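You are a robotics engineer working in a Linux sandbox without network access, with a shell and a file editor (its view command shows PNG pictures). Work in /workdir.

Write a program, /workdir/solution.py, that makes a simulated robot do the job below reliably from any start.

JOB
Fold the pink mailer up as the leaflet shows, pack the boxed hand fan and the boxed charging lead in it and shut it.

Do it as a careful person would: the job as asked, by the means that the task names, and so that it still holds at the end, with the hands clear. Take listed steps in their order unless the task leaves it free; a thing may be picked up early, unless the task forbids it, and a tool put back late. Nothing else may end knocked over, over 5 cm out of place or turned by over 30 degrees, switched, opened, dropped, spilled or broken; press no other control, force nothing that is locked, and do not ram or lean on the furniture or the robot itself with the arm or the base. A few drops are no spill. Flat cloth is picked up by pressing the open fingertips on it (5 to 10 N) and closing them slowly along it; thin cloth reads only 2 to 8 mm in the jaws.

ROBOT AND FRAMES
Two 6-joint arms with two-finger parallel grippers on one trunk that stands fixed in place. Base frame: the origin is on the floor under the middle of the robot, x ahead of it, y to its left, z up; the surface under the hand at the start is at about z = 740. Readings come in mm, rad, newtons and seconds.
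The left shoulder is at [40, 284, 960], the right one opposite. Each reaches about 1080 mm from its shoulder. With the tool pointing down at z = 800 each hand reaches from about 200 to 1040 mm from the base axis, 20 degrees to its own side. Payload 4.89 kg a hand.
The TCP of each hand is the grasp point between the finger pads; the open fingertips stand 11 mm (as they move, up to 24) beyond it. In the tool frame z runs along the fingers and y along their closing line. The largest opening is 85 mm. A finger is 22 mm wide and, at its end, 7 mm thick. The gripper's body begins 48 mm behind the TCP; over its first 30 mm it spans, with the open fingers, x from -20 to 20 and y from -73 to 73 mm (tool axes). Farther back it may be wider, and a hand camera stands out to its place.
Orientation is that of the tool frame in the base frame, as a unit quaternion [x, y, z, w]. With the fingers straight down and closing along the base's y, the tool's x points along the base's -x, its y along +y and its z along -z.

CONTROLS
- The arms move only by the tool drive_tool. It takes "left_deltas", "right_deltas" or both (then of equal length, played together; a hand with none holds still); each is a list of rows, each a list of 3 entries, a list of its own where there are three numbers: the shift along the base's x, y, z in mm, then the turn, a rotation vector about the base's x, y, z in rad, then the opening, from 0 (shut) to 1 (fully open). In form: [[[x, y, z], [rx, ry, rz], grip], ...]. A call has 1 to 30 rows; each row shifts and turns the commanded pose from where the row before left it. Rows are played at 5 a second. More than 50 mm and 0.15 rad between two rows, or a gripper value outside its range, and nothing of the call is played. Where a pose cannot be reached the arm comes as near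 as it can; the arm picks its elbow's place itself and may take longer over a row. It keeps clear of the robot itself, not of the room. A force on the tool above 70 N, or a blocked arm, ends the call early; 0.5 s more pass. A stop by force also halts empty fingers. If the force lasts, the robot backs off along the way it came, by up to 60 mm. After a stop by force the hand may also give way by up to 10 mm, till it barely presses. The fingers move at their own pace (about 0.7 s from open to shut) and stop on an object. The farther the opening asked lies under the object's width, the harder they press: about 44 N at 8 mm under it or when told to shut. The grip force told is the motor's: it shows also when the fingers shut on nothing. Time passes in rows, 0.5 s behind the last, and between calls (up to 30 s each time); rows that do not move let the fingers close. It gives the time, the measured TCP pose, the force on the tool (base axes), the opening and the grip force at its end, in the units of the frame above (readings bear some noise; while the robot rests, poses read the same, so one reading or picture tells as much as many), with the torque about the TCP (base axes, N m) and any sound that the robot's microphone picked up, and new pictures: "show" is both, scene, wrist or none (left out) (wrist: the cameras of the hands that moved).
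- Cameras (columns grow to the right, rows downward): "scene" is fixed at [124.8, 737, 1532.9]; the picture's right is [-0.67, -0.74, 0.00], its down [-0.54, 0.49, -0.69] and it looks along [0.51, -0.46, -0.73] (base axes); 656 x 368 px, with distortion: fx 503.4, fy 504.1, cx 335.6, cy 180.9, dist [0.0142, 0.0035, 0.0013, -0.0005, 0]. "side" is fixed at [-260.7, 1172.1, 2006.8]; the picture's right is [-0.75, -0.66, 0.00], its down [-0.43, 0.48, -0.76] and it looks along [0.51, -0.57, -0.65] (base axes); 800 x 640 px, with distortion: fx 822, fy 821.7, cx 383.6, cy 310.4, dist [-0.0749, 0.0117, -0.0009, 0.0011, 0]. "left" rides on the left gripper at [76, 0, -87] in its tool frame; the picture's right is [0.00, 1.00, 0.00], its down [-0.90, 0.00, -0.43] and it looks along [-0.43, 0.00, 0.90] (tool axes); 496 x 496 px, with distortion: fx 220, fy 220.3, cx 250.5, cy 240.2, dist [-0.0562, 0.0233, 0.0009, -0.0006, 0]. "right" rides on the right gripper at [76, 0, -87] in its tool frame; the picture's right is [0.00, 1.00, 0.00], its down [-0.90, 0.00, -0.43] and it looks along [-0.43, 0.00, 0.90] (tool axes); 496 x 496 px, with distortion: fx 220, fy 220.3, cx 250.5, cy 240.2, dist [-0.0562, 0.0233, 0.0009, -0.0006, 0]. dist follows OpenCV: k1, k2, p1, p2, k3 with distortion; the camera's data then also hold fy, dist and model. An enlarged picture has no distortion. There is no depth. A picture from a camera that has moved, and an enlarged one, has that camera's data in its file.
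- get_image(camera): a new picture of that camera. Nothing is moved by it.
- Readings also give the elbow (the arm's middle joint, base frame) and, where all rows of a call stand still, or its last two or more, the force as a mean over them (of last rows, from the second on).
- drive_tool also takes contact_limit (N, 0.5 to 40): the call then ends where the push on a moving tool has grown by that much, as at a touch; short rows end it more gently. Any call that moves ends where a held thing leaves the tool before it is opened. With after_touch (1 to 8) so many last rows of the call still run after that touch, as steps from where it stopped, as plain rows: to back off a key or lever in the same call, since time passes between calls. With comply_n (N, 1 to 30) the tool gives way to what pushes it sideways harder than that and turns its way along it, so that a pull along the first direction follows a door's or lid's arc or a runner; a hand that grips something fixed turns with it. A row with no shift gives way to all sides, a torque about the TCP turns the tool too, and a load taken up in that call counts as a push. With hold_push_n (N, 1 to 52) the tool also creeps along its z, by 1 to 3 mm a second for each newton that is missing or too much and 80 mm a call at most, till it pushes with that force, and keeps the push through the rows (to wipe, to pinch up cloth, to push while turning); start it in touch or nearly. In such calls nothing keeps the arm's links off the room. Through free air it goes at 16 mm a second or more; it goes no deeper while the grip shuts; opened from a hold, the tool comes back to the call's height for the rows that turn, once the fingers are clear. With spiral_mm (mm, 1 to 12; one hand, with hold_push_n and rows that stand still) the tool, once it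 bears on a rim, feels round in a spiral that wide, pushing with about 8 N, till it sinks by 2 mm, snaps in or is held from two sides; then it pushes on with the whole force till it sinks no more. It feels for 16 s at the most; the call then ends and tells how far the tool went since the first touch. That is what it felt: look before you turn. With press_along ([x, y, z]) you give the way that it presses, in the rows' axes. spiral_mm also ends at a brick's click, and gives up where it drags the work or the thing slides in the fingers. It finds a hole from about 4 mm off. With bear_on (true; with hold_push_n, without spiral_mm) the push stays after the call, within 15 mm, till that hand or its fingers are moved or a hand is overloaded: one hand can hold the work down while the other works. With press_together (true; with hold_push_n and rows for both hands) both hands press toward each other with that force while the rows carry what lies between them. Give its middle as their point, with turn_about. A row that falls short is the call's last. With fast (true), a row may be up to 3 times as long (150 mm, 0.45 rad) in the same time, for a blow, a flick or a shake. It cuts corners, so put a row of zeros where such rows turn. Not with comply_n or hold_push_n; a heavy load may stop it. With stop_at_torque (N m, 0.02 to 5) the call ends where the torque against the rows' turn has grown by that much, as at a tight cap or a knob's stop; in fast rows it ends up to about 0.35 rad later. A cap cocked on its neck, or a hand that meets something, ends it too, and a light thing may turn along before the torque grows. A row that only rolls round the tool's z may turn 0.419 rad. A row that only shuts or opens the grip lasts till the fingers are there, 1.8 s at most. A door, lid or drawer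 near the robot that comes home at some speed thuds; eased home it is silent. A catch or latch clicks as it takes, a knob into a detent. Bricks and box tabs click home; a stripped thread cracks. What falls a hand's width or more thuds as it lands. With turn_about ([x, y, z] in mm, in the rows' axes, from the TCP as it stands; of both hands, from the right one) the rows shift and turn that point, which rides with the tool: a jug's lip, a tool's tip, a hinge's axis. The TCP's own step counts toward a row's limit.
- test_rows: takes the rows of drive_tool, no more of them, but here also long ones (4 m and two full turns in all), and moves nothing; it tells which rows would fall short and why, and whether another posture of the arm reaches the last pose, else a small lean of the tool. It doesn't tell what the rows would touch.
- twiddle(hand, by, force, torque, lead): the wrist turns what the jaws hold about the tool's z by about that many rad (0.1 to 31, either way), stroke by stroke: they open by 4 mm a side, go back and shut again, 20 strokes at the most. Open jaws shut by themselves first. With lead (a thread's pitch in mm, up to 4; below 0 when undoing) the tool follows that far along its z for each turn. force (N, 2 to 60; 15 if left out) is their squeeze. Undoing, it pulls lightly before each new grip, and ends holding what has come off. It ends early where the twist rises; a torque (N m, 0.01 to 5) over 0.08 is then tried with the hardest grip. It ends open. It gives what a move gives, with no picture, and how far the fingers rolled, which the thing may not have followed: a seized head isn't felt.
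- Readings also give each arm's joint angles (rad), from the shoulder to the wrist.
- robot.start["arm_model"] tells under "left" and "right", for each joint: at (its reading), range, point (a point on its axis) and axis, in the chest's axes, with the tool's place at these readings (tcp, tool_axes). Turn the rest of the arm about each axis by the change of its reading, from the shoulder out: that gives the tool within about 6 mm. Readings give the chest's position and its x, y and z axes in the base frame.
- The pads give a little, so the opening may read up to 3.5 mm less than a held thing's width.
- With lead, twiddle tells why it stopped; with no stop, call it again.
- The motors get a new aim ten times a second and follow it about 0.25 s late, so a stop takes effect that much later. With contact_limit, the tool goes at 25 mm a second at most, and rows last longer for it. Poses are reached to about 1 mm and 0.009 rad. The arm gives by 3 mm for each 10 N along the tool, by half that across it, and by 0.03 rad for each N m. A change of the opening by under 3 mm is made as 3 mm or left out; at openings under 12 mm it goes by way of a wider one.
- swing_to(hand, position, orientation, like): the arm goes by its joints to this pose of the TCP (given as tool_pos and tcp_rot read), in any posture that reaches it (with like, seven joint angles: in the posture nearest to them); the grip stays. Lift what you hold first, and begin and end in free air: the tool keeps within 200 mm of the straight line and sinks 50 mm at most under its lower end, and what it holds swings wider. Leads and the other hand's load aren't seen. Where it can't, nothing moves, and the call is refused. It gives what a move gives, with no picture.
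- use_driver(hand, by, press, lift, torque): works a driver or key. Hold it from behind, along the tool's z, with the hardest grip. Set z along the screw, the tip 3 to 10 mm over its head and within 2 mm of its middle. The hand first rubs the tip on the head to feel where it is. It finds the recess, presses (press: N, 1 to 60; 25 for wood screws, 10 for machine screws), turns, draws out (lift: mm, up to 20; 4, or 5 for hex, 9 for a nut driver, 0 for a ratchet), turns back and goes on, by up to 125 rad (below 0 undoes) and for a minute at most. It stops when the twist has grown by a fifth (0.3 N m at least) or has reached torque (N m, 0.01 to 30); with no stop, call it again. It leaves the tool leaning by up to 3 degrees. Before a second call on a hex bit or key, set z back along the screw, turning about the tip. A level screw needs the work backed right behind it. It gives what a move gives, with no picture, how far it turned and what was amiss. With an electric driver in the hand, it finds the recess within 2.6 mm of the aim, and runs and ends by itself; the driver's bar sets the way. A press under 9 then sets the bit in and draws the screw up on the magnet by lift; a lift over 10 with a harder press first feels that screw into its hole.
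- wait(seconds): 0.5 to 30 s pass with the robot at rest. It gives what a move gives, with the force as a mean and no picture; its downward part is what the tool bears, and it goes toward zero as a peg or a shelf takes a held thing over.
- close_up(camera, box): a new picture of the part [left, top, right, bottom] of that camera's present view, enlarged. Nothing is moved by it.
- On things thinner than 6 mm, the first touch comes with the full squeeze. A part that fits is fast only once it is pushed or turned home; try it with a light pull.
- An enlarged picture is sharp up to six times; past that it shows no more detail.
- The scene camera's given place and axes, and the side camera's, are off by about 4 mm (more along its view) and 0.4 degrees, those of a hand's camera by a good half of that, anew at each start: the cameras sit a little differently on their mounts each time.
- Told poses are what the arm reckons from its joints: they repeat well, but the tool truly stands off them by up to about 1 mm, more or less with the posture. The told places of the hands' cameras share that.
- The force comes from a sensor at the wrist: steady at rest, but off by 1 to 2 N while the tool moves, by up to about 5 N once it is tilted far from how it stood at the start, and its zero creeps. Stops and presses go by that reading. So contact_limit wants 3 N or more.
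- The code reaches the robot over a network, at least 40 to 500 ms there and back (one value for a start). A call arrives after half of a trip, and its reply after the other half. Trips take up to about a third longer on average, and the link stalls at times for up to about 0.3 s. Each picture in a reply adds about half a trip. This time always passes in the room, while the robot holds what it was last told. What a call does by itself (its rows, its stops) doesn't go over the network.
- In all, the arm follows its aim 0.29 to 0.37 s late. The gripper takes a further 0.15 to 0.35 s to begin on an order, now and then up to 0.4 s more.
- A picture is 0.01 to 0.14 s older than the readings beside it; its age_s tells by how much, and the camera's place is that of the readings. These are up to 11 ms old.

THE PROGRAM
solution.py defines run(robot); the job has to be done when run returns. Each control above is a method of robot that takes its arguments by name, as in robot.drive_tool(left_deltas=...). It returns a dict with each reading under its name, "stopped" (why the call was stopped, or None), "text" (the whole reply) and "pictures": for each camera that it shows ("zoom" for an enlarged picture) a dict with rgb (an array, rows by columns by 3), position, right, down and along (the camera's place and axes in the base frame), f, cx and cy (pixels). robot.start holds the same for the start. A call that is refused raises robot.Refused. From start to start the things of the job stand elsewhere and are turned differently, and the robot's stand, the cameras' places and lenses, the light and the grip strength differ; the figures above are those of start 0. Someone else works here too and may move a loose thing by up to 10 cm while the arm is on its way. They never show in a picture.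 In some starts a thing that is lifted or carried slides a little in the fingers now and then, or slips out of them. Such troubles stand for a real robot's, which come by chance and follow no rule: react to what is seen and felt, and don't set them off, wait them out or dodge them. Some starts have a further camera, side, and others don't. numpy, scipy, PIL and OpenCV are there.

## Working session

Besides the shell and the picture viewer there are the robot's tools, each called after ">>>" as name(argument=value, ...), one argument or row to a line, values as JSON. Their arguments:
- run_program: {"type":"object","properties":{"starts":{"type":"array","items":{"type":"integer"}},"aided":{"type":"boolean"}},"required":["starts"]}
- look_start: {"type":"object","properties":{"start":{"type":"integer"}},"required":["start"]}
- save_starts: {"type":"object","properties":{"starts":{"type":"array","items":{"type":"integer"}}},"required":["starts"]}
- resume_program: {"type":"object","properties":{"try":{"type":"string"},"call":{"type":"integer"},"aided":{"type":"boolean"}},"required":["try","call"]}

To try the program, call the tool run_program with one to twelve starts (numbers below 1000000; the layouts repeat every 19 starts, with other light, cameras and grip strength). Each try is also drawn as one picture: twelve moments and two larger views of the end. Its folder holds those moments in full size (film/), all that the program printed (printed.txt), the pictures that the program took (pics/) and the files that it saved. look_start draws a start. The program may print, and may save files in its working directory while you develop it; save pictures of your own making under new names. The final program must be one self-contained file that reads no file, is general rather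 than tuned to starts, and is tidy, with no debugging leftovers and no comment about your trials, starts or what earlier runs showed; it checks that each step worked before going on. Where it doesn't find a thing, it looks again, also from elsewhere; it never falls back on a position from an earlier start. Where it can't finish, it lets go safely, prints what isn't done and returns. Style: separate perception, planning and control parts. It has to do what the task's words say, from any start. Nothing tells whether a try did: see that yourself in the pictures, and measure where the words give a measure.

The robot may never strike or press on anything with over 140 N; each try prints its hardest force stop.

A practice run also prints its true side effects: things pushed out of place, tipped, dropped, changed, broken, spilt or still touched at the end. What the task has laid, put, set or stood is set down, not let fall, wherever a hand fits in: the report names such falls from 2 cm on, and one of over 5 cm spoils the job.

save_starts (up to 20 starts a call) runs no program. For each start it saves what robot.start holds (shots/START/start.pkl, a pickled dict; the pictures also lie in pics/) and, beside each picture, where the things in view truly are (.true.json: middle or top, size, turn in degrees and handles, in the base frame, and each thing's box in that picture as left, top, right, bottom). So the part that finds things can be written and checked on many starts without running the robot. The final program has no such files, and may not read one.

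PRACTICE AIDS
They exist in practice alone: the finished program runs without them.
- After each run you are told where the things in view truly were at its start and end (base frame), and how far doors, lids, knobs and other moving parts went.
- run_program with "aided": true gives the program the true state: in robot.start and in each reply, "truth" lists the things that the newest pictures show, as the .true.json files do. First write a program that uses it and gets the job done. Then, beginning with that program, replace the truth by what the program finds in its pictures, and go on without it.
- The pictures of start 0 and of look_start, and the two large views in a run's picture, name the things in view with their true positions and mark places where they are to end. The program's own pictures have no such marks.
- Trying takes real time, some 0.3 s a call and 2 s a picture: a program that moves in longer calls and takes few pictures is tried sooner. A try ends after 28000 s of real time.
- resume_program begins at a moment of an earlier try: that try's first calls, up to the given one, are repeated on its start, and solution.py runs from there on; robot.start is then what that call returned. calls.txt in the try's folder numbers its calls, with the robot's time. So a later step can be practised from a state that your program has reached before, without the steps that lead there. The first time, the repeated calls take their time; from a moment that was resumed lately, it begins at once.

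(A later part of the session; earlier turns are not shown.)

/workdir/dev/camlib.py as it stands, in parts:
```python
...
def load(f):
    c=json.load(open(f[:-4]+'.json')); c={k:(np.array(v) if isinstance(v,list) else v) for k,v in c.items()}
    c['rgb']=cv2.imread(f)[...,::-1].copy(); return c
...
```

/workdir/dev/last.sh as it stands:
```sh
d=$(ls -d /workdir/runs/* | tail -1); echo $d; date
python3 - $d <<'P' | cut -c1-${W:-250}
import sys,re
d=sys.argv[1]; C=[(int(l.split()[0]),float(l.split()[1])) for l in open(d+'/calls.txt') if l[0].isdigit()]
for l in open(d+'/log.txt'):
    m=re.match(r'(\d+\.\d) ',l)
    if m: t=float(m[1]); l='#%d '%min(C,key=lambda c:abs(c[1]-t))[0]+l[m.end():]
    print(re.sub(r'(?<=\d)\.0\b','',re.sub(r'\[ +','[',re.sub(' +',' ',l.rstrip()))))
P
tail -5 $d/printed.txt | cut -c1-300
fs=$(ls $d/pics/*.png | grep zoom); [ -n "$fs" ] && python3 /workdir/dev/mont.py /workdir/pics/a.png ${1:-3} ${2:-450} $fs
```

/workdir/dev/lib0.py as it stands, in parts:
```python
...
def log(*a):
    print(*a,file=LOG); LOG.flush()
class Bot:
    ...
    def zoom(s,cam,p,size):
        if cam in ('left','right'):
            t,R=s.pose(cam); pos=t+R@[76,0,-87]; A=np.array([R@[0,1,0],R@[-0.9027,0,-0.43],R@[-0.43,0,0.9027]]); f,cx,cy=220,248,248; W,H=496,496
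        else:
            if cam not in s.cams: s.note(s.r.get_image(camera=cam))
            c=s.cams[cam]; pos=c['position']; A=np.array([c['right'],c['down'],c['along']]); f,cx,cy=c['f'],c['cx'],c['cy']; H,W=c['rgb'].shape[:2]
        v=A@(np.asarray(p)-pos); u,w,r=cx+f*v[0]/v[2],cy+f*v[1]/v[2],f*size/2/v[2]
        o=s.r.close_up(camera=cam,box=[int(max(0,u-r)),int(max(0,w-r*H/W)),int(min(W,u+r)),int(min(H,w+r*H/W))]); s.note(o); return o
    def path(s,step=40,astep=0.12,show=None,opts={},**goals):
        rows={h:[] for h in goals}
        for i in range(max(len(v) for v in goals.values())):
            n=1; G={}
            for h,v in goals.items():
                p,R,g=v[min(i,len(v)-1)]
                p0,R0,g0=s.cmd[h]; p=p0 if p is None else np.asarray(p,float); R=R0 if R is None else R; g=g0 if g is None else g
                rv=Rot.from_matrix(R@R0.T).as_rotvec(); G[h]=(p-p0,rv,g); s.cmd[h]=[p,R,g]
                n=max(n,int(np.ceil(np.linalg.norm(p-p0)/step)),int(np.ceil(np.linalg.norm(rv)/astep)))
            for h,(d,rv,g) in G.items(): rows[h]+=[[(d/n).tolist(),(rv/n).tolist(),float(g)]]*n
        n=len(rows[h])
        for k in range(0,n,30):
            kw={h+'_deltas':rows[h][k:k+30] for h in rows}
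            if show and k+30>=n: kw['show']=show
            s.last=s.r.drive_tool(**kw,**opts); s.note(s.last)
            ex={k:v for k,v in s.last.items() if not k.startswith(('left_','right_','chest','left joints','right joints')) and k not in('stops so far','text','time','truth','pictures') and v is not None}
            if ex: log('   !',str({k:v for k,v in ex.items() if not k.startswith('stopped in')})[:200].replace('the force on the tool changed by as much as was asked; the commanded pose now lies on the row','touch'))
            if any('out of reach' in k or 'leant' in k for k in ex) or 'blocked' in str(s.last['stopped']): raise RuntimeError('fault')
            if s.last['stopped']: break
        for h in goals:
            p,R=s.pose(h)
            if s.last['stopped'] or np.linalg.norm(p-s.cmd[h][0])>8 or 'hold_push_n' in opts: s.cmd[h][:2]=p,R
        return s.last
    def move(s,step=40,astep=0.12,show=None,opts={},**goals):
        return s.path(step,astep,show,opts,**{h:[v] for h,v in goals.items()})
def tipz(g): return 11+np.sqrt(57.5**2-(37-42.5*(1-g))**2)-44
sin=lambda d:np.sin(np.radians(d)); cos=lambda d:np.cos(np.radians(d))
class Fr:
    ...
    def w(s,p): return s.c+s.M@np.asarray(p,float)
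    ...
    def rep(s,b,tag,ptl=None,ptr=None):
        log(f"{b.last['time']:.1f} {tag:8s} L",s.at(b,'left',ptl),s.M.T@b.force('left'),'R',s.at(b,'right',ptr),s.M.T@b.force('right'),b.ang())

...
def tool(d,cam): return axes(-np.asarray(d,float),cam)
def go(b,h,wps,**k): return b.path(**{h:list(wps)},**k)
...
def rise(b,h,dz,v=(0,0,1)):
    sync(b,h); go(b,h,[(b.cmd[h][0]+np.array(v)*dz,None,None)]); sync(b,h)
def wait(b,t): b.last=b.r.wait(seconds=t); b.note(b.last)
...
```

```bash
cd /workdir/dev; cat fake.py ik.py camlib.py mont.py
```

```text
"""kinematic dry run: joint limits, reach, hand-hand and hand-table clearance"""
import numpy as np, pickle, json, glob, sys, inspect
from scipy.spatial.transform import Rotation as Rot
from scipy.spatial import cKDTree
from ik import ik
def tipz(g): return 11+np.sqrt(57.5**2-(37-42.5*(1-g))**2)-44
def slab(x,y,z,d=8):
    G=np.meshgrid(*[np.linspace(a,b,max(2,int(abs(b-a)/d)+1)) for a,b in (x,y,z)]); return np.stack([g.ravel() for g in G],1)
_c={}
def cloud(g):
    k=round(g,1)
    if k not in _c:
        t=tipz(k); h=42.5*k; P=[]
        for s in (1,-1):
            P+=[slab((-11,11),(s*h,s*(h+7)),(t,t-37)),slab((-11,11),(s*h,s*(h+13)),(t-6,t-40)),slab((-14,14),(s*(h+5),s*(h+30)),(t-44,t-54)),slab((-19,19),(s*20,s*(59+8*k)),(t-85,t-95))]
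        a=np.linspace(0,6.28,20)
        for z in np.arange(-78,-200,-12): P.append(np.stack([38*np.cos(a),38*np.sin(a),0*a+z],1))
        P+=[slab((37,94),(-20,20),(-75,-120)),slab((-55,-37),(-20,20),(-80,-125))]
        _c[k]=np.vstack(P)
    return _c[k]
def segd(a,b,c,d):
    t=np.linspace(0,1,12)[:,None]; return np.linalg.norm((a+t*(b-a))[:,None]-(c+t*(d-c))[None],axis=2).min()
class Fake:
    class Refused(Exception): pass
    def __init__(s,n,pose=None,hands=None):
        s.start=pickle.load(open(f'/workdir/shots/{n}/start.pkl','rb')); T={}
        for f in glob.glob(f'/workdir/shots/{n}/pics/*.true.json'):
            for t in json.load(open(f))['things']: T[t['name']]=t
        if pose: T['pink mailer']['centre'][:2]=pose[:2]; T['pink mailer']['yaw']=pose[2]
        s.T=T; s.start['truth']=list(T.values()); s.t=0; s.n=0; s.seen=set()
        s.H={h:[np.array(s.start[h+'_tool_pos']),Rot.from_quat(s.start[h+'_tcp_rot']).as_matrix(),1.] for h in ('left','right')}
    def reply(s,stop=None):
        o=dict(stopped=stop,text='',time=s.t,truth=list(s.T.values()),pictures={}); s.n+=1
        for h,(p,R,g) in s.H.items():
            q=ik(h,p,R)['q']
            o.update({h+'_tool_pos':p.tolist(),h+'_tcp_rot':Rot.from_matrix(R).as_quat().tolist(),h+'_wrist_force':[0,0,0],h+'_moment':[0,0,0],h+'_finger_gap':85*g,h+'_gripper_force':0,h+'_joint angles':[q[0],q[1],0,*q[2:]]})
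        return o
    def warn(s,kind,msg):
        st=[f'{f.function}:{f.lineno}' for f in inspect.stack() if 'solution' in f.filename and f.function not in('path','go','move','play','_play')][:2]
        if (kind,*st) not in s.seen: s.seen.add((kind,*st)); print('WARN',st,kind,msg)
    def check(s):
        C={};K={}
        for h,(p,R,g) in s.H.items():
            o=K[h]=ik(h,p,R); q=o['q']; C[h]=cloud(g)@R.T+p
            if o['margin']<8: s.warn(h+' reach',round(o['margin']))
            if o['sing']<0.3: s.warn(h+' singular',round(o['sing'],2))
            if abs(q[5])>2.95: s.warn(h+' roll',q[5].round(2))
            if q[2]>2.75 or not -1.05<q[3]<4.65: s.warn(h+' elbow/wrist',q.round(2))
            if min(x[2] for x in o['pts'][2:])<740+75: s.warn(h+' wrist low',np.round(o['pts'][2:]).tolist())
            if C[h][:,2].min()<735: s.warn(h+' table',C[h][:,2].min().round())
        d=cKDTree(C['left']).query(C['right'])[0].min()
        if d<14: s.warn('hands',round(d))
        L,Rr=[K[h]['pts'][1:]+[s.H[h][0]-100*s.H[h][1][:,2]] for h in ('left','right')]
        d=min(segd(L[i],L[i+1],Rr[j],Rr[j+1]) for i in range(4) for j in range(4))
        if d<125: s.warn('arms',round(d))
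    def drive_tool(s,left_deltas=None,right_deltas=None,show=None,**k):
        rows={h:r for h,r in (('left',left_deltas),('right',right_deltas)) if r}
        n=len(next(iter(rows.values()))); assert 1<=n<=30
        for i in range(n):
            for h,r in rows.items():
                d,rv,g=r[i]; assert np.linalg.norm(d)<=50.01 and np.linalg.norm(rv)<=0.1501 and 0<=g<=1
                s.H[h]=[s.H[h][0]+d,Rot.from_rotvec(rv).as_matrix()@s.H[h][1],g]
            s.t+=0.2; s.check()
            if 'contact_limit' in k and any((cloud(s.H[h][2])@s.H[h][1].T+s.H[h][0])[:,2].min()<740 for h in rows): return s.reply('touch')
        s.t+=0.8; return s.reply()
    def wait(s,seconds): s.t+=seconds; return s.reply()
    def get_image(s,camera): o=s.reply(); o['pictures']={camera:s.start['pictures'][camera]}; return o
    def close_up(s,camera,box): return s.reply()
if __name__=='__main__':
    import os; os.chdir('/tmp'); sys.path.insert(0,'/workdir'); import solution
    r=Fake(int(sys.argv[1]),[float(x) for x in sys.argv[2:5]] or None); solution.run(r); print('dry run ok: t',round(r.t),'calls',r.n)
import numpy as np
def ik(h,p,R):
    """returns dict(q=[q1,q2,q4,q5,q6,q7], margin mm, pts) for the start branch"""
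    s=1 if h=='left' else -1; B=np.array([60,420*s,960.]); z=R[:,2]; W3=np.asarray(p)-242*z; d=W3-B
    r=np.hypot(d[0],d[1]); psi=np.arctan2(d[1],d[0])+s*np.arcsin(min(1,134/r))
    e=np.array([np.cos(psi),np.sin(psi),0]); n=np.array([-e[1],e[0],0]); up=np.array([0,0,1.])
    a5=np.cross(z,n); sing=np.linalg.norm(a5); a5/=sing; W2=W3-100*a5
    rho,hh=(W2-B)@e,(W2-B)[2]; L=np.hypot(rho,hh); margin=816-L; L=min(L,816.5)
    q4=np.arccos(np.clip((L*L-425**2-392**2)/(2*425*392),-1,1)); q2=np.arctan2(rho,hh)-np.arctan2(392*np.sin(q4),425+392*np.cos(q4))
    q5=q2+q4+np.arctan2(a5[2],a5@e); q6=np.arccos(np.clip(-s*z@n,-1,1))
    x0=-a5; q7=np.arctan2(np.cross(x0,R[:,0])@(-z),x0@R[:,0])
    E=B+425*(np.sin(q2)*e+np.cos(q2)*up)
    return dict(q=np.array([-s*psi,q2,q4,q5,q6,q7]),margin=margin,sing=sing,pts=[B,E,W2+s*127*n,W2,W3])
if __name__=='__main__':
    import pickle; from scipy.spatial.transform import Rotation as Rot
    np.set_printoptions(precision=3,suppress=True)
    st=pickle.load(open('../shots/5/start.pkl','rb'))
    for h in ('left','right'):
        o=ik(h,st[h+'_tool_pos'],Rot.from_quat(st[h+'_tcp_rot']).as_matrix()); print(o['q'],st[h+'_joint angles'],o['pts'][1],st[h+'_elbow'])
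import numpy as np, cv2, json
def load(f):
    c=json.load(open(f[:-4]+'.json')); c={k:(np.array(v) if isinstance(v,list) else v) for k,v in c.items()}
    c['rgb']=cv2.imread(f)[...,::-1].copy(); return c
def project(c,P):
    d=np.asarray(P,float)-c['position']; z=d@c['along']; x=d@c['right']/z; y=d@c['down']/z
    if c.get('dist') is not None:
        k1,k2,p1,p2,k3=c['dist']; r=x*x+y*y; k=1+r*(k1+r*(k2+r*k3))
        x,y=x*k+2*p1*x*y+p2*(r+2*x*x),y*k+p1*(r+2*y*y)+2*p2*x*y
    return np.stack([c['cx']+c['f']*x,c['cy']+c.get('fy',c['f'])*y],-1)
def ortho(c,o,ex,ey,xr,yr,s):
    X,Y=np.meshgrid(np.arange(xr[0],xr[1],1/s),np.arange(yr[1],yr[0],-1/s))
    uv=project(c,np.asarray(o)+X[...,None]*np.asarray(ex)+Y[...,None]*np.asarray(ey)).astype(np.float32)
    return cv2.remap(c['rgb'],uv[...,0],uv[...,1],cv2.INTER_LINEAR),uv
def grid(im,xr,yr,s,d=20):
    im=im.copy(); o=im.copy()
    for x in range(int(np.ceil(xr[0]/d))*d,xr[1],d):
        u=int((x-xr[0])*s); cv2.line(o,(u,0),(u,im.shape[0]),(0,255,255),1)
    for y in range(int(np.ceil(yr[0]/d))*d,yr[1],d):
        v=int((yr[1]-y)*s); cv2.line(o,(0,v),(im.shape[1],v),(0,255,255),1)
    im=cv2.addWeighted(im,0.8,o,0.2,0)
    for x in range(int(np.ceil(xr[0]/d))*d,xr[1],d): cv2.putText(im,str(x),(int((x-xr[0])*s)-10,10),0,0.35,(255,255,0),1)
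    for y in range(int(np.ceil(yr[0]/d))*d,yr[1],d): cv2.putText(im,str(y),(0,int((yr[1]-y)*s)+3),0,0.35,(255,255,0),1)
    return im
import sys,glob
from PIL import Image, ImageDraw
# usage: mont.py out nx width files...
out,nx,w=sys.argv[1],int(sys.argv[2]),int(sys.argv[3]); fs=sys.argv[4:]
ims=[Image.open(f).convert('RGB') for f in fs]
ims=[im.resize((w,int(w*im.size[1]/im.size[0])),Image.LANCZOS) for im in ims]
rows=[ims[i:i+nx] for i in range(0,len(ims),nx)]
H=[max(i.size[1] for i in r) for r in rows]
M=Image.new('RGB',(w*nx,sum(H))); d=ImageDraw.Draw(M); k=0
for j,r in enumerate(rows):
    for i,im in enumerate(r):
        M.paste(im,(i*w,sum(H[:j]))); d.text((i*w+3,sum(H[:j])+3),fs[k].split('/')[-1][:-4],fill=(255,255,0)); k+=1
M.save(out)
```

```bash
cd /workdir; ls; ls runs | tail -8; ls runs/026_start5 runs/026_start5/*/ | head -50; ls shots/5 shots/5/pics
```

```text
dev
pics
runs
shots
solution.py
start0
019_start5
020_start5
021_start5
022_start5
023_start5
024_start5
025_start5
026_start5
runs/026_start5:
calls.txt
film
film.png
log.txt
pics
printed.txt
solution.py

runs/026_start5/film/:
00_317s.png
01_317s.png
02_335s.png
03_335s.png
04_335s.png
05_335s.png
06_335s.png
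07_335s.png
08_335s.png
09_335s.png
10_343s.png
11_343s.png

runs/026_start5/pics/:
165_scene.json
165_scene.png
166_zoom.json
166_zoom.png
170_zoom.json
170_zoom.png
shots/5:
pics
start.pkl

shots/5/pics:
000_left.json
000_left.png
000_left.true.json
000_right.json
000_right.png
000_right.true.json
000_scene.json
000_scene.png
000_scene.true.json
000_side.json
000_side.png
000_side.true.json
```

View /workdir/start0/pics/000_side.png

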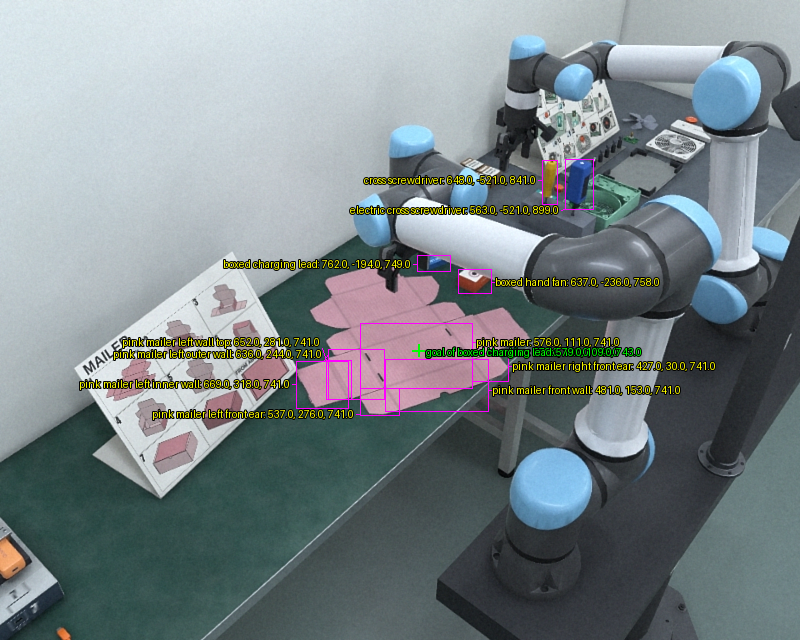

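View /workdir/runs/026_start5/pics/170_zoom.png

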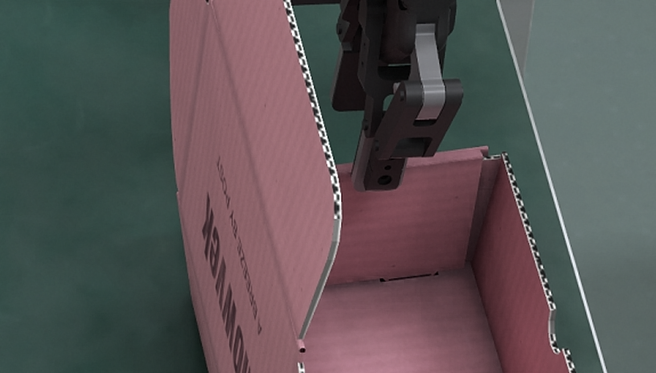

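```bash
cd /workdir; bash dev/last.sh; tail -8 runs/026_start5/calls.txt | cut -c1-250; python3 - <<'P'
import json
for t in json.load(open('shots/5/pics/000_left.true.json'))['things']: print(str(t)[:330])
P
```

```text
/workdir/runs/026_start5
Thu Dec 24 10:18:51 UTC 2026
#117 g0.14 5 10.9 0.3 L [-215.8 -1.2 5.5] [2.1 -2.4 34.4] R [104.4 -4.9 9.2] [-0.9 -4.6 9.9] m[611, 190, 741] -89 t0 BW=83 FW=83 LBE=88 LFE=90 LIW=1 LWT=-1 RBE=90 RFE=90 RIW=118 ROW=90 RWT=60
#118 g0.14 2 10.9 0.3 L [-215.8 -1.2 5.5] [2.2 -2.4 34. ] R [104.1 -4.8 8.7] [-0.1 -5.3 15.1] m[611, 190, 741] -89 t0 BW=83 FW=83 LBE=88 LFE=90 LIW=1 LWT=-1 RBE=90 RFE=90 RIW=115 ROW=90 RWT=64
#119 g0.14 -1 10.9 0.4 L [-215.8 -1.3 5.5] [2.2 -2.4 33.8] R [103.9 -4.7 8.2] [1.2 -6.5 19.8] m[611, 190, 741] -89 t0 BW=83 FW=83 LBE=88 LFE=90 LIW=1 LWT=-1 RBE=90 RFE=90 RIW=111 ROW=90 RWT=67
#120 g0.14 -4 10.9 1.2 L [-215.8 -1.4 5.5] [1.8 -3.6 35.3] R [104.1 -4.3 7.7] [1.2 -13.7 43.9] m[611, 190, 742] -89 t0 BW=83 FW=83 LBE=88 LFE=90 LIW=1 LWT=-1 RBE=90 RFE=90 RIW=110 ROW=90 RWT=69
 ! {'stopped': 'stopped in row 3 (right hand): the force on the tool passed its limit at 76 N (the readings are from after the stop); the commanded pose is now the measured one'}
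#121 g0.14 -7 11.2 1.9 L [-216.5 0.8 5.9] [0.3 -2.6 6.9] R [103.5 -1.5 8.4] [2.2 -3.6 9.5] m[613, 191, 741] -89 t0 BW=84 FW=83 LBE=88 LFE=90 RBE=90 RFE=90 RIW=109 ROW=90 RWT=69
#122 g0.14 -9 11.2 1.4 L [-216.5 0.7 6. ] [-0.1 -1.5 4.8] R [103.5 -2. 7.5] [4.2 -4.3 40.1] m[613, 191, 741] -89 t0 BW=84 FW=84 LBE=88 LFE=90 RBE=90 RFE=90 RIW=109 ROW=90 RWT=70
#125 sq 9.2 L [-216.4 0.7 6. ] [-0.6 -1.8 4.6] R [104.5 -2. 7.9] [6.3 -4.8 39.7] m[613, 191, 742] -89 t0 BW=84 FW=84 LBE=88 LFE=90 LOW=-1 RBE=90 RFE=90 RIW=109 ROW=90 RWT=71
#126 open L [-216.4 1.1 5.9] [0.4 -2.2 6.5] R [104.5 -2. 10.8] [-0.1 -1.1 2.7] m[613, 191, 741] -89 t0 BW=84 FW=84 LBE=88 LFE=90 RBE=90 RFE=90 RIW=108 ROW=90 RWT=71
#127 done L [-216.4 1.1 5.9] [0.1 -2.4 7. ] R [106.3 -6.4 90.9] [0.3 -0.6 -0.6] m[613, 191, 742] -89 t0 LBE=88 LFE=90 L=11 RBE=90 RFE=90 RIW=109 RLW=1 ROW=90 RWT=70
121 333.4 s drive_tool
122 334.9 s drive_tool
123 335.1 s get_image
124 335.6 s close_up
125 337.7 s drive_tool
126 341.2 s drive_tool
127 342.8 s drive_tool
128 343.1 s close_up
{'name': 'pink mailer', 'centre': [672.0, 166.0, 741.0], 'size': [216.0, 133.0, 3.0], 'yaw': -92.0, 'tilt': 0, 'foot_top_z': [740.0, 743.0], 'box': [95, 188, 218, 258]}
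{'name': 'boxed hand fan', 'centre': [630.0, -183.0, 758.0], 'size': [165.0, 50.0, 36.0], 'yaw': 29.0, 'tilt': 0, 'foot_top_z': [740.0, 776.0], 'box': [-5, 213, 20, 250]}
{'name': 'pink mailer inside', 'top': [676.0, 166.0, 743.0], 'size': [172.0, 106.0], 'yaw': -92.0}
{'name': 'boxed charging lead', 'centre': [839.0, -143.0, 749.0], 'size': [85.0, 45.0, 18.0], 'yaw': -35.0, 'tilt': 0, 'foot_top_z': [740.0, 758.0], 'box': [20, 277, 55, 315]}
{'name': 'pink mailer left front ear', 'centre': [574.0, 305.0, 741.0], 'handles': [[579.0, 329.0, 741.0]], 'moves': 'turns', 'axis': [1.0, -0.04, 0.0], 'pivot': [571.0, 275.0, 741.0], 'now': -0.0, 'shut_open': [90.0, 0.0], 'box': [212, 148, 250, 191]}
{'name': 'pink mailer left outer wall', 'centre': [677.0, 312.0, 741.0], 'moves': 'turns', 'axis': [1.0, -0.04, 0.0], 'pivot': [676.0, 274.0, 741.0], 'now': -0.0, 'shut_open': [90.0, 0.0], 'box': [216, 191, 258, 259]}
{'name': 'pink mailer left wall top', 'centre': [678.0, 353.0, 741.0], 'moves': 'turns', 'axis': [1.0, -0.04, 0.0], 'pivot': [678.0, 349.0, 741.0], 'now': 0.0, 'shut_open': [90.0, 0.0], 'box': [255, 195, 261, 257]}
{'name': 'pink mailer left inner wall', 'centre': [680.0, 393.0, 741.0], 'handles': [[681.0, 422.0, 741.0]], 'moves': 'turns', 'axis': [1.0, -0.04, 0.0], 'pivot': [679.0, 356.0, 741.0], 'now': 0.0, 'shut_open': [90.0, 0.0], 'box': [258, 195, 302, 257]}
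{'name': 'electric cross screwdriver', 'centre': [663.0, -521.0, 899.0], 'size': [42.0, 42.0, 134.0], 'yaw': 0.0, 'tilt': 0, 'foot_top_z': [832.0, 966.0]}
{'name': 'pink mailer right inner wall', 'centre': [664.0, -61.0, 741.0], 'handles': [[663.0, -90.0, 741.0]], 'moves': 'turns', 'axis': [-1.0, 0.04, 0.0], 'pivot': [665.0, -24.0, 741.0], 'now': 0.0, 'shut_open': [90.0, 0.0], 'box': [11, 189, 73, 252]}
{'name': 'cross screwdriver', 'centre': [748.0, -521.0, 841.0], 'size': [32.0, 28.0, 190.0], 'yaw': 0.0, 'tilt': 1, 'foot_top_z': [746.0, 936.0]}
{'name': 'pink mailer right wall top', 'centre': [665.0, -21.0, 741.0], 'moves': 'turns', 'axis': [-1.0, 0.04, 0.0], 'pivot': [665.0, -17.0, 741.0], 'now': 0.0, 'shut_open': [90.0, 0.0], 'box': [50, 189, 76, 252]}
{'name': 'pink mailer front wall', 'centre': [568.0, 170.0, 741.0], 'moves': 'turns', 'axis': [0.04, 1.0, 0.0], 'pivot': [605.0, 168.0, 741.0], 'now': 0.0, 'shut_open': [90.0, 0.0], 'box': [85, 142, 215, 193]}
{'name': 'way bar (green end pushed in: it drives in; red: o', 'centre': [663.0, -526.0, 848.0], 'moves': 'slides', 'axis': [0.0, -1.0, -0.01], 'now': 5.0, 'shut_open': [-5.0, 5.0]}
{'name': 'pink mailer left back ear', 'centre': [779.0, 298.0, 741.0], 'handles': [[776.0, 322.0, 741.0]], 'moves': 'turns', 'axis': [1.0, -0.04, 0.0], 'pivot': [780.0, 267.0, 741.0], 'now': 0.0, 'shut_open': [90.0, 0.0], 'box': [216, 258, 246, 287]}
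{'name': 'pink mailer right outer wall', 'centre': [667.0, 20.0, 741.0], 'moves': 'turns', 'axis': [-1.0, 0.04, 0.0], 'pivot': [668.0, 58.0, 741.0], 'now': -0.0, 'shut_open': [90.0, 0.0], 'box': [54, 186, 112, 255]}
```

```bash
cd /workdir/dev; cat > r.py <<'P'
def run(robot):
    b=Bot(robot); F=Fr(b); s=1; h='right'; Y=-4
    R=tool([0,-sin(6),1],[0,-1,0]); sg=np.sign(s*R[0,1])
    O=lambda g,z:F([s*111,Y,z],R,g,[0,sg*42.5*g,tipz(g)])
    seen=set()
    def say():
        for l in b.last['text'].split('\n'):
            k=l.split(':')[0]
            if k not in seen or 'sound' in l or 'click' in l: seen.add(k); log('    T',l[:120])
    log([k for k in b.last])
    for g,z in ((.14,5),(.14,2),(.14,-1),(.14,-2),(.14,-3)):
        go(b,h,[O(g,z)]*3); F.rep(b,f'g{g} {z}'); say()
    go(b,h,[(None,None,0)]*4); F.rep(b,f'sq {b.last["right_finger_gap"]}'); say()
    go(b,h,[O(0,11)]*2); F.rep(b,f'up {b.last["right_finger_gap"]}'); say()
    go(b,h,[(None,None,.5)]*4); F.rep(b,'open'); say()
    go(b,h,[F([s*105,Y,110],R,.5)]); F.rep(b,'done')
    R2=tool([-0.3,-0.2,1],[-1,-0.3,0])
    go(b,h,[F([60,-10,110],R2,1),F([60,-10,60],R2,1)]); F.rep(b,'look')
    b.zoom('right',F.w([103,-35,3]),60)
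    b.zoom('right',F.w([103,0,30]),200)
P
cat lib0.py s1.py s2.py s3.py s4.py r.py > ../solution.py; head -3 ../runs/026_start5/calls.txt; grep -n . ../runs/025_start5/log.txt | cut -c1-220
```

```text
1 3.5 s drive_tool
2 5.2 s drive_tool
3 7.0 s drive_tool
1:   ! {'stopped': 'stopped in row 3 (right hand): the held thing left the tool; the commanded pose is now the measured one'}
2:320.7 g0.14 31 10.9 1.5 L [-215.8   -0.2    5.5] [ 2.7 -2.8 34.8] R [105.2  -5.1  29.7] [-2.7  0.3 -0.6] m[611.0, 190.0, 743.0] -89.0 t0 FW=82 LBE=88 LFE=90 LIW=1 LOW=-2 LWT=1 RBE=90 RFE=90 RIW=120 RLW=1 ROW=90 RWT=59
3:322.1 g0.14 22 10.9 1.0 L [-215.8   -0.2    5.5] [ 2.5 -2.7 34.8] R [104.6  -4.   23. ] [-1.7 -0.7  1.8] m[611.0, 190.0, 742.0] -89.0 t0 FW=83 LBE=88 LFE=90 LIW=1 LOW=-1 RBE=90 RFE=90 RIW=120 RLW=1 ROW=90 RWT=58
4:323.5 g0.14 16 10.9 1.0 L [-215.8   -0.2    5.5] [ 2.5 -2.7 35. ] R [104.7  -4.2  16.8] [-2.  -1.3  1.1] m[611.0, 190.0, 742.0] -89.0 t0 FW=83 LBE=88 LFE=90 LIW=1 LOW=-1 RBE=90 RFE=90 RIW=120 RLW=1 ROW=90 RWT=59
5:325.0 g0.14 12 10.9 0.7 L [-215.8   -0.2    5.5] [ 2.4 -2.8 34.9] R [105.2  -4.1  13.1] [-1.4  0.3  0.9] m[611.0, 190.0, 742.0] -89.0 t0 BW=83 FW=83 LBE=88 LFE=90 LIW=1 LOW=-1 RBE=90 RFE=90 RIW=120 ROW=90 RWT=59
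6:326.4 g0.14 9 10.9 1.3 L [-215.8   -0.2    5.5] [ 2.4 -2.8 35.1] R [105.1  -3.7   9.9] [-2.  -1.2  1.4] m[611.0, 190.0, 742.0] -89.0 t0 BW=83 FW=83 LBE=88 LFE=90 LIW=1 LOW=-1 RBE=90 RFE=90 RIW=120 ROW=90 RWT=59
7:327.9 g0.14 7 10.9 0.6 L [-215.8   -0.2    5.5] [ 2.5 -2.7 34.7] R [105.1  -3.8   9.8] [-1.8  0.1  3.3] m[611.0, 190.0, 742.0] -89.0 t0 BW=83 FW=83 LBE=88 LFE=90 LIW=1 LOW=-1 RBE=90 RFE=90 RIW=119 ROW=90 RWT=60
8:329.3 g0.14 5 10.9 0.4 L [-215.8   -0.1    5.5] [ 2.4 -2.5 34.7] R [104.8  -3.8   9.5] [-0.8 -1.1  7.7] m[611.0, 190.0, 742.0] -89.0 t0 BW=83 FW=83 LBE=88 LFE=90 LIW=1 RBE=90 RFE=90 RIW=119 ROW=90 RWT=60
9:332.4 sq 9.2   L [-215.8   -0.2    5.5] [ 2.1 -2.5 34.4] R [104.8  -3.9   9.7] [-0.6 -0.4  9.2] m[611.0, 190.0, 742.0] -89.0 t0 BW=83 FW=83 LBE=88 LFE=90 LIW=1 RBE=90 RFE=90 RIW=119 ROW=90 RWT=61
10:335.3 open     L [-215.8   -0.1    5.5] [ 2.4 -2.7 34.7] R [104.9  -4.2  12.3] [0.6 1.  2.7] m[611.0, 190.0, 742.0] -89.0 t0 BW=83 FW=83 LBE=88 LFE=90 LIW=1 LWT=-1 RBE=90 RFE=90 RIW=109 ROW=90 RWT=57
11:336.7 done     L [-215.8   -0.1    5.5] [ 2.2 -2.4 34.1] R [105.   -4.3 111. ] [ 0.3 -0.5 -0.5] m[611.0, 190.0, 742.0] -89.0 t0 LBE=88 LFE=90 LIW=1 LWT=-1 L=11 RBE=85 RFE=88 RIW=71 RLW=1 ROW=51 RWT=32
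```

>>> resume_program(
  try="026_start5",
  call=116,
  aided=true,
)

```text
start 5: the program ran to its end; ended at 346 s after 12 calls; force stops 0; side effects: mailer left inner is still touched; picture: runs/027_start5/film.png
truly, at the start (base frame, mm): pink mailer middle [672.0, 166.0, 741.0], turned -92.0 degrees; boxed hand fan middle [630.0, -183.0, 758.0], turned 29.0 degrees; pink mailer inside top [676.0, 166.0, 743.0], turned -92.0 degrees; boxed charging lead middle [839.0, -143.0, 749.0], turned -35.0 degrees; pink mailer left front ear middle [574.0, 305.0, 741.0], turned to -0.0 degrees (shut 90.0, open 0.0); pink mailer left outer wall middle [677.0, 312.0, 741.0], turned to -0.0 degrees (shut 90.0, open 0.0); pink mailer left wall top middle [678.0, 353.0, 741.0], turned to 0.0 degrees (shut 90.0, open 0.0); pink mailer left inner wall middle [680.0, 393.0, 741.0], turned to 0.0 degrees (shut 90.0, open 0.0); electric cross screwdriver middle [663.0, -521.0, 899.0], turned 0.0 degrees; pink mailer right inner wall middle [664.0, -61.0, 741.0], turned to 0.0 degrees (shut 90.0, open 0.0); cross screwdriver middle [748.0, -521.0, 841.0], turned 0.0 degrees; pink mailer right wall top middle [665.0, -21.0, 741.0], turned to 0.0 degrees (shut 90.0, open 0.0); pink mailer front wall middle [568.0, 170.0, 741.0], turned to 0.0 degrees (shut 90.0, open 0.0); way bar (green end pushed in: it drives in; red: o middle [663.0, -526.0, 848.0], slid to 5.0 (shut -5.0, open 5.0); pink mailer left back ear middle [779.0, 298.0, 741.0], turned to 0.0 degrees (shut 90.0, open 0.0); pink mailer right outer wall middle [667.0, 20.0, 741.0], turned to -0.0 degrees (shut 90.0, open 0.0)
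truly, at the end (base frame, mm): pink mailer middle [612.0, 190.0, 742.0], turned -89.0 degrees; boxed hand fan middle [630.0, -183.0, 758.0], turned 29.0 degrees; pink mailer inside top [616.0, 190.0, 743.0], turned -89.0 degrees; boxed charging lead middle [839.0, -143.0, 749.0], turned -35.0 degrees; pink mailer left inner wall middle [607.0, 417.0, 741.0], turned to 0.9 degrees (shut 90.0, open 0.0); pink mailer left wall top middle [608.0, 377.0, 741.0], turned to -0.7 degrees (shut 90.0, open 0.0); pink mailer right wall top middle [613.0, 85.0, 818.0], turned to 71.2 degrees (shut 90.0, open 0.0); pink mailer right inner wall middle [613.0, 89.0, 782.0], turned to 108.0 degrees (shut 90.0, open 0.0); pink mailer right front ear middle [573.0, 84.0, 781.0], turned to 89.6 degrees (shut 90.0, open 0.0); pink mailer left outer wall middle [609.0, 336.0, 742.0], turned to -0.3 degrees (shut 90.0, open 0.0); pink mailer right back ear middle [654.0, 86.0, 781.0], turned to 89.6 degrees (shut 90.0, open 0.0); pink mailer front wall middle [541.0, 189.0, 779.0], turned to 83.7 degrees (shut 90.0, open 0.0); pink mailer back wall middle [682.0, 192.0, 779.0], turned to 83.7 degrees (shut 90.0, open 0.0); pink mailer lid middle [681.0, 191.0, 881.0], turned to 11.1 degrees (shut 90.0, open 0.0); pink mailer left back ear middle [650.0, 297.0, 781.0], turned to 87.5 degrees (shut 90.0, open 0.0); pink mailer left front ear middle [569.0, 294.0, 781.0], turned to 89.9 degrees (shut 90.0, open 0.0)
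truly, parts that move: pink mailer left front ear turns from 90 (shut) to 0 (open) degrees: -0 at the start, -0 to 89.9 on the way, 89.9 at the end; pink mailer left outer wall turns from 90 (shut) to 0 (open) degrees: -0 at the start, -2.7 to -0 on the way, -0.3 at the end; pink mailer left wall top turns from 90 (shut) to 0 (open) degrees: 0 at the start, -0.8 to 0.8 on the way, -0.7 at the end; pink mailer left inner wall turns from 90 (shut) to 0 (open) degrees: 0 at the start, 0 to 1.3 on the way, 0.9 at the end; pink mailer right inner wall turns from 90 (shut) to 0 (open) degrees: 0 at the start, 0 to 119.7 on the way, 108 at the end; pink mailer right wall top turns from 90 (shut) to 0 (open) degrees: 0 at the start, 0 to 72.8 on the way, 71.2 at the end; pink mailer front wall turns from 90 (shut) to 0 (open) degrees: 0 at the start, 0 to 83.7 on the way, 83.7 at the end; way bar (green end pushed in: it drives in; red: o slides from -5 (shut) to 5 (open) mm: 5 at the start, 5 to 5 on the way, 5 at the end
```

```bash
cd /workdir; W=700 bash dev/last.sh 2 496
```

```text
/workdir/runs/027_start5
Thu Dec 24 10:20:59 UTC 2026
['stopped', 'text', 'time', 'left_tool_pos', 'left_tcp_rot', 'left_wrist_force', 'left_mean force', 'left_still pressing with', 'left_moment', 'left_finger_gap', 'left_gripper_force', 'left_joint angles', 'left_elbow', 'right_tool_pos', 'right_tcp_rot', 'right_wrist_force', 'right_mean force', 'right_moment', 'right_finger_gap', 'right_gripper_force', 'right_joint angles', 'right_elbow', "right joints allow a turn about the tool's z of", 'chest position', 'chest axes', 'truth', 'pictures', 'arm_model']
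#117 g0.14 5 L [-215.8 -1.2 5.5] [2.4 -2.5 34.2] R [104.4 -4.9 9.2] [-1. -5. 9.8] m[611, 190, 741] -89 t0 BW=83 FW=83 LBE=88 LFE=90 LIW=1 LWT=-1 RBE=90 RFE=90 RIW=118 ROW=90 RWT=60
 T time: 327.9
 T left_tool_pos: [605.9, 409.5, 755.9]
 T left_tcp_rot: [0.686, 0.707, -0.12, 0.122]
 T left_wrist_force: [-2.5, -2.4, 34.2]
 T left_mean force: [-2.39, -2.23, 34.34]
 T left_still pressing with: 35
 T left_moment: [0.09, 0.37, 0.26]
 T left_finger_gap: 86.1
 T left_gripper_force: 3.4
 T left_joint angles: [-0.377, 0.545, 0, 2.019, 2.436, 1.248, -1.939]
 T left_elbow: [266.9, 495, 1324]
 T right_tool_pos: [605.4, 85.5, 773.6]
 T right_tcp_rot: [-0.009, 0.999, 0, 0.051]
 T right_wrist_force: [-5, 0.9, 9.8]
 T right_mean force: [-5.08, 0.39, 9.9]
 T right_moment: [0.06, -0.19, -0.03]
 T right_finger_gap: 10.9
 T right_gripper_force: 0.2
 T right_joint angles: [0.583, 0.815, 0, 1.436, 2.335, 1.625, 0.562]
 T right_elbow: [314, -243.9, 1252]
 T right joints allow a turn about the tool's z of: [2.443, -3.491]
 T chest position: [-0.9, -0.6, 959.9]
 T chest axes: [[1, 0, 0.001], [0, 1, 0.0006], [-0.001, -0.0006, 1]]
#118 g0.14 2 L [-215.8 -1.3 5.5] [2.4 -2.4 34.3] R [104.1 -4.8 8.7] [-0.3 -5.6 15.1] m[611, 190, 741] -89 t0 BW=83 FW=83 LBE=88 LFE=90 LIW=1 LWT=-1 RBE=90 RFE=90 RIW=115 ROW=90 RWT=64
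#119 g0.14 -1 L [-215.8 -1.3 5.5] [2.3 -2.4 34. ] R [103.9 -4.7 8.2] [1. -6.4 19.4] m[611, 190, 741] -89 t0 BW=83 FW=83 LBE=88 LFE=90 LIW=1 LWT=-1 RBE=90 RFE=90 RIW=111 ROW=90 RWT=67
#120 g0.14 -2 L [-215.8 -1.6 5.5] [2.1 -2.1 32.9] R [103.8 -4.4 7.7] [0.3 -12.3 39.7] m[611, 190, 742] -89 t0 BW=83 FW=83 LBE=88 LFE=90 LIW=1 LWT=-1 RBE=90 RFE=90 RIW=109 ROW=90 RWT=69
#121 g0.14 -3 L [-215.8 -1.6 5.5] [1.6 -3.2 34.4] R [103.6 -3.6 7.8] [2. -16.4 59.9] m[611, 190, 742] -89 t0 BW=84 FW=84 LBE=88 LFE=90 LIW=1 LWT=-1 RBE=90 RFE=90 RIW=109 ROW=90 RWT=70
#122 sq 10.9 L [-215.8 -1.5 5.5] [1.8 -2.6 34.2] R [104. -3.4 7.9] [3.4 -17.3 61.6] m[611, 190, 741] -89 t0 BW=84 FW=84 LBE=88 LFE=90 LIW=1 LWT=-1 RBE=90 RFE=90 RIW=109 ROW=90 RWT=70
#123 up 9.2 L [-215.7 -1.3 5.4] [2.6 -3.3 35.3] R [105. -3.4 7.7] [-17.2 -8.9 51.8] m[611, 190, 743] -89 t1 BW=84 FW=84 LBE=88 LFE=90 LIW=1 LOW=-3 LWT=1 RBE=90 RFE=90 RIW=108 ROW=90 RWT=73
#124 open L [-215.7 -0.9 5.4] [2.4 -2.5 35. ] R [105.3 -3.4 10.9] [-1.1 -2.4 3.9] m[612, 190, 742] -89 t0 BW=84 FW=84 LBE=88 LFE=90 LIW=1 LOW=-2 RBE=90 RFE=90 RIW=106 ROW=90 RWT=73
#125 done L [-215.7 -0.9 5.4] [2.8 -2.3 35.1] R [109.3 -3.8 80.3] [0.5 -0.5 -0.8] m[612, 190, 742] -89 t0 LBE=88 LFE=90 LIW=1 LWT=-1 L=11 RBE=90 RFE=90 RIW=107 RLW=1 ROW=90 RWT=72
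#126 look L [-215.7 -0.9 5.4] [2.4 -3.2 35.1] R [59.3 -9.3 59.8] [-0.1 -1.3 0. ] m[612, 190, 742] -89 t0 BW=84 FW=84 LBE=88 LIW=1 LWT=-1 L=11 RBE=90 RFE=90 RIW=108 ROW=90 RWT=71
```

View /workdir/pics/a.png

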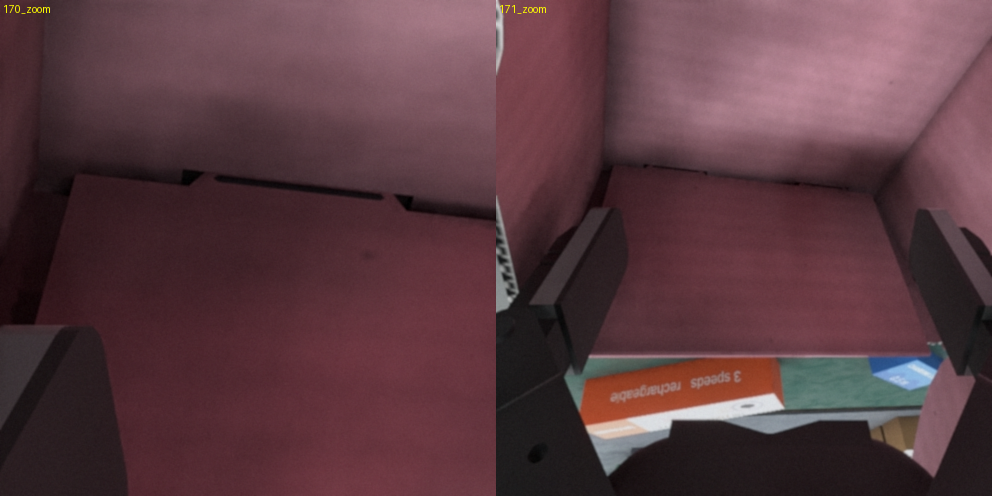

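```bash
cd /workdir/dev; python3 - <<'P'
s=open('lib0.py').read()
s=s.replace("if s.last['stopped'] or np.linalg.norm(p-s.cmd[h][0])>8 or 'hold_push_n' in opts","if s.last['stopped'] or 'hold_push_n' in opts")
s=s.replace("            if ex: log(","            for l in s.last['text'].split('\\n'):\n                if any(w in l.lower() for w in ('sound','click','heard','thud')): log('   SOUND',l)\n            if ex: log(")
open('lib0.py','w').write(s)
P
cat > r.py <<'P'
def run(robot):
    b=Bot(robot); F=Fr(b); s=1; h='right'
    rise(b,'left',120)
    RL=tool([-sin(35),sin(25),cos(40)],[-1,0,0]); RR=tool([sin(15),-sin(25),cos(25)],[1,-1,0])
    b.path(left=[F([-190,115,120],RL,0),F([-190,115,50],RL,0),F([-20,115,50],RL,0)],right=[F([105,0,130],b.cmd[h][1] if 0 else RR,0),F([20,-115,130],RR,0),F([20,-115,50],RR,0)])
    F.rep(b,'ready')
    for y in (77,74,72,70,68):
        b.move(left=F([-20,y,50],RL,0),right=F([20,-y,50],RR,0),step=10); wait(b,2); F.rep(b,f'y{y}')
    wait(b,8); F.rep(b,'w')
    b.move(left=F([-20,100,50],RL,0),right=F([20,-100,50],RR,0),step=5); F.rep(b,'off')
    b.path(right=[F([20,-115,130],RR,0)])
    R=tool([0,0,1],[0,-1,0]); sg=np.sign(s*R[0,1]); Y=-8; F=Fr(b)
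    O=lambda g,z:F([s*105,Y,z],R,g)
    go(b,h,[O(.25,110),O(.25,14)]); F.rep(b,'over')
    for z in (8,4,0,-4,-8,14):
        go(b,h,[O(.25,z)]*3); F.rep(b,f'z{z}')
    go(b,h,[O(.25,110)]); F.rep(b,'done')
P
cat lib0.py s1.py s2.py s3.py s4.py r.py > ../solution.py
```

```text
(no output)
```

>>> resume_program(
  try="027_start5",
  call=125,
  aided=true,
)

```text
start 5: the program ran to its end; ended at 395 s after 23 calls; force stops 7, the hardest at 105 N; side effects: none; picture: runs/028_start5/film.png
truly, at the start (base frame, mm): pink mailer middle [672.0, 166.0, 741.0], turned -92.0 degrees; boxed hand fan middle [630.0, -183.0, 758.0], turned 29.0 degrees; pink mailer inside top [676.0, 166.0, 743.0], turned -92.0 degrees; boxed charging lead middle [839.0, -143.0, 749.0], turned -35.0 degrees; pink mailer left front ear middle [574.0, 305.0, 741.0], turned to -0.0 degrees (shut 90.0, open 0.0); pink mailer left outer wall middle [677.0, 312.0, 741.0], turned to -0.0 degrees (shut 90.0, open 0.0); pink mailer left wall top middle [678.0, 353.0, 741.0], turned to 0.0 degrees (shut 90.0, open 0.0); pink mailer left inner wall middle [680.0, 393.0, 741.0], turned to 0.0 degrees (shut 90.0, open 0.0); electric cross screwdriver middle [663.0, -521.0, 899.0], turned 0.0 degrees; pink mailer right inner wall middle [664.0, -61.0, 741.0], turned to 0.0 degrees (shut 90.0, open 0.0); cross screwdriver middle [748.0, -521.0, 841.0], turned 0.0 degrees; pink mailer right wall top middle [665.0, -21.0, 741.0], turned to 0.0 degrees (shut 90.0, open 0.0); pink mailer front wall middle [568.0, 170.0, 741.0], turned to 0.0 degrees (shut 90.0, open 0.0); way bar (green end pushed in: it drives in; red: o middle [663.0, -526.0, 848.0], slid to 5.0 (shut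 -5.0, open 5.0); pink mailer left back ear middle [779.0, 298.0, 741.0], turned to 0.0 degrees (shut 90.0, open 0.0); pink mailer right outer wall middle [667.0, 20.0, 741.0], turned to -0.0 degrees (shut 90.0, open 0.0)
truly, at the end (base frame, mm): pink mailer middle [612.0, 190.0, 741.0], turned -87.0 degrees; boxed hand fan middle [630.0, -183.0, 758.0], turned 29.0 degrees; pink mailer inside top [616.0, 191.0, 743.0], turned -87.0 degrees; boxed charging lead middle [839.0, -143.0, 749.0], turned -35.0 degrees; pink mailer right inner wall middle [619.0, 69.0, 821.0], turned to 71.2 degrees (shut 90.0, open 0.0); pink mailer back wall middle [681.0, 194.0, 779.0], turned to 85.9 degrees (shut 90.0, open 0.0); pink mailer right lid wing middle [684.0, 68.0, 881.0], turned to 1.1 degrees (shut 90.0, open 0.0); pink mailer right wall top middle [620.0, 35.0, 803.0], turned to 35.6 degrees (shut 90.0, open 0.0); pink mailer lid middle [678.0, 194.0, 881.0], turned to 9.6 degrees (shut 90.0, open 0.0); pink mailer right front ear middle [575.0, 83.0, 782.0], turned to 90.1 degrees (shut 90.0, open 0.0); pink mailer right back ear middle [657.0, 85.0, 780.0], turned to 84.7 degrees (shut 90.0, open 0.0); pink mailer right outer wall middle [619.0, 58.0, 771.0], turned to 50.9 degrees (shut 90.0, open 0.0); pink mailer left back ear middle [646.0, 298.0, 780.0], turned to 87.4 degrees (shut 90.0, open 0.0); pink mailer left lid wing middle [671.0, 319.0, 882.0], turned to 0.1 degrees (shut 90.0, open 0.0); pink mailer front wall middle [540.0, 187.0, 778.0], turned to 80.8 degrees (shut 90.0, open 0.0); pink mailer tuck flap middle [664.0, 193.0, 979.0], turned to 7.1 degrees (shut 90.0, open 0.0)
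truly, parts that move: pink mailer left front ear turns from 90 (shut) to 0 (open) degrees: -0 at the start, -0 to 89.9 on the way, 89.8 at the end; pink mailer left outer wall turns from 90 (shut) to 0 (open) degrees: -0 at the start, -2.7 to 0.1 on the way, 0.1 at the end; pink mailer left wall top turns from 90 (shut) to 0 (open) degrees: 0 at the start, -0.8 to 0.8 on the way, -0.6 at the end; pink mailer left inner wall turns from 90 (shut) to 0 (open) degrees: 0 at the start, 0 to 1.3 on the way, 0.6 at the end; pink mailer right inner wall turns from 90 (shut) to 0 (open) degrees: 0 at the start, 0 to 119.7 on the way, 71.2 at the end; pink mailer right wall top turns from 90 (shut) to 0 (open) degrees: 0 at the start, 0 to 72.8 on the way, 35.6 at the end; pink mailer front wall turns from 90 (shut) to 0 (open) degrees: 0 at the start, 0 to 92 on the way, 80.8 at the end; way bar (green end pushed in: it drives in; red: o slides from -5 (shut) to 5 (open) mm: 5 at the start, 5 to 5 on the way, 5 at the end
```

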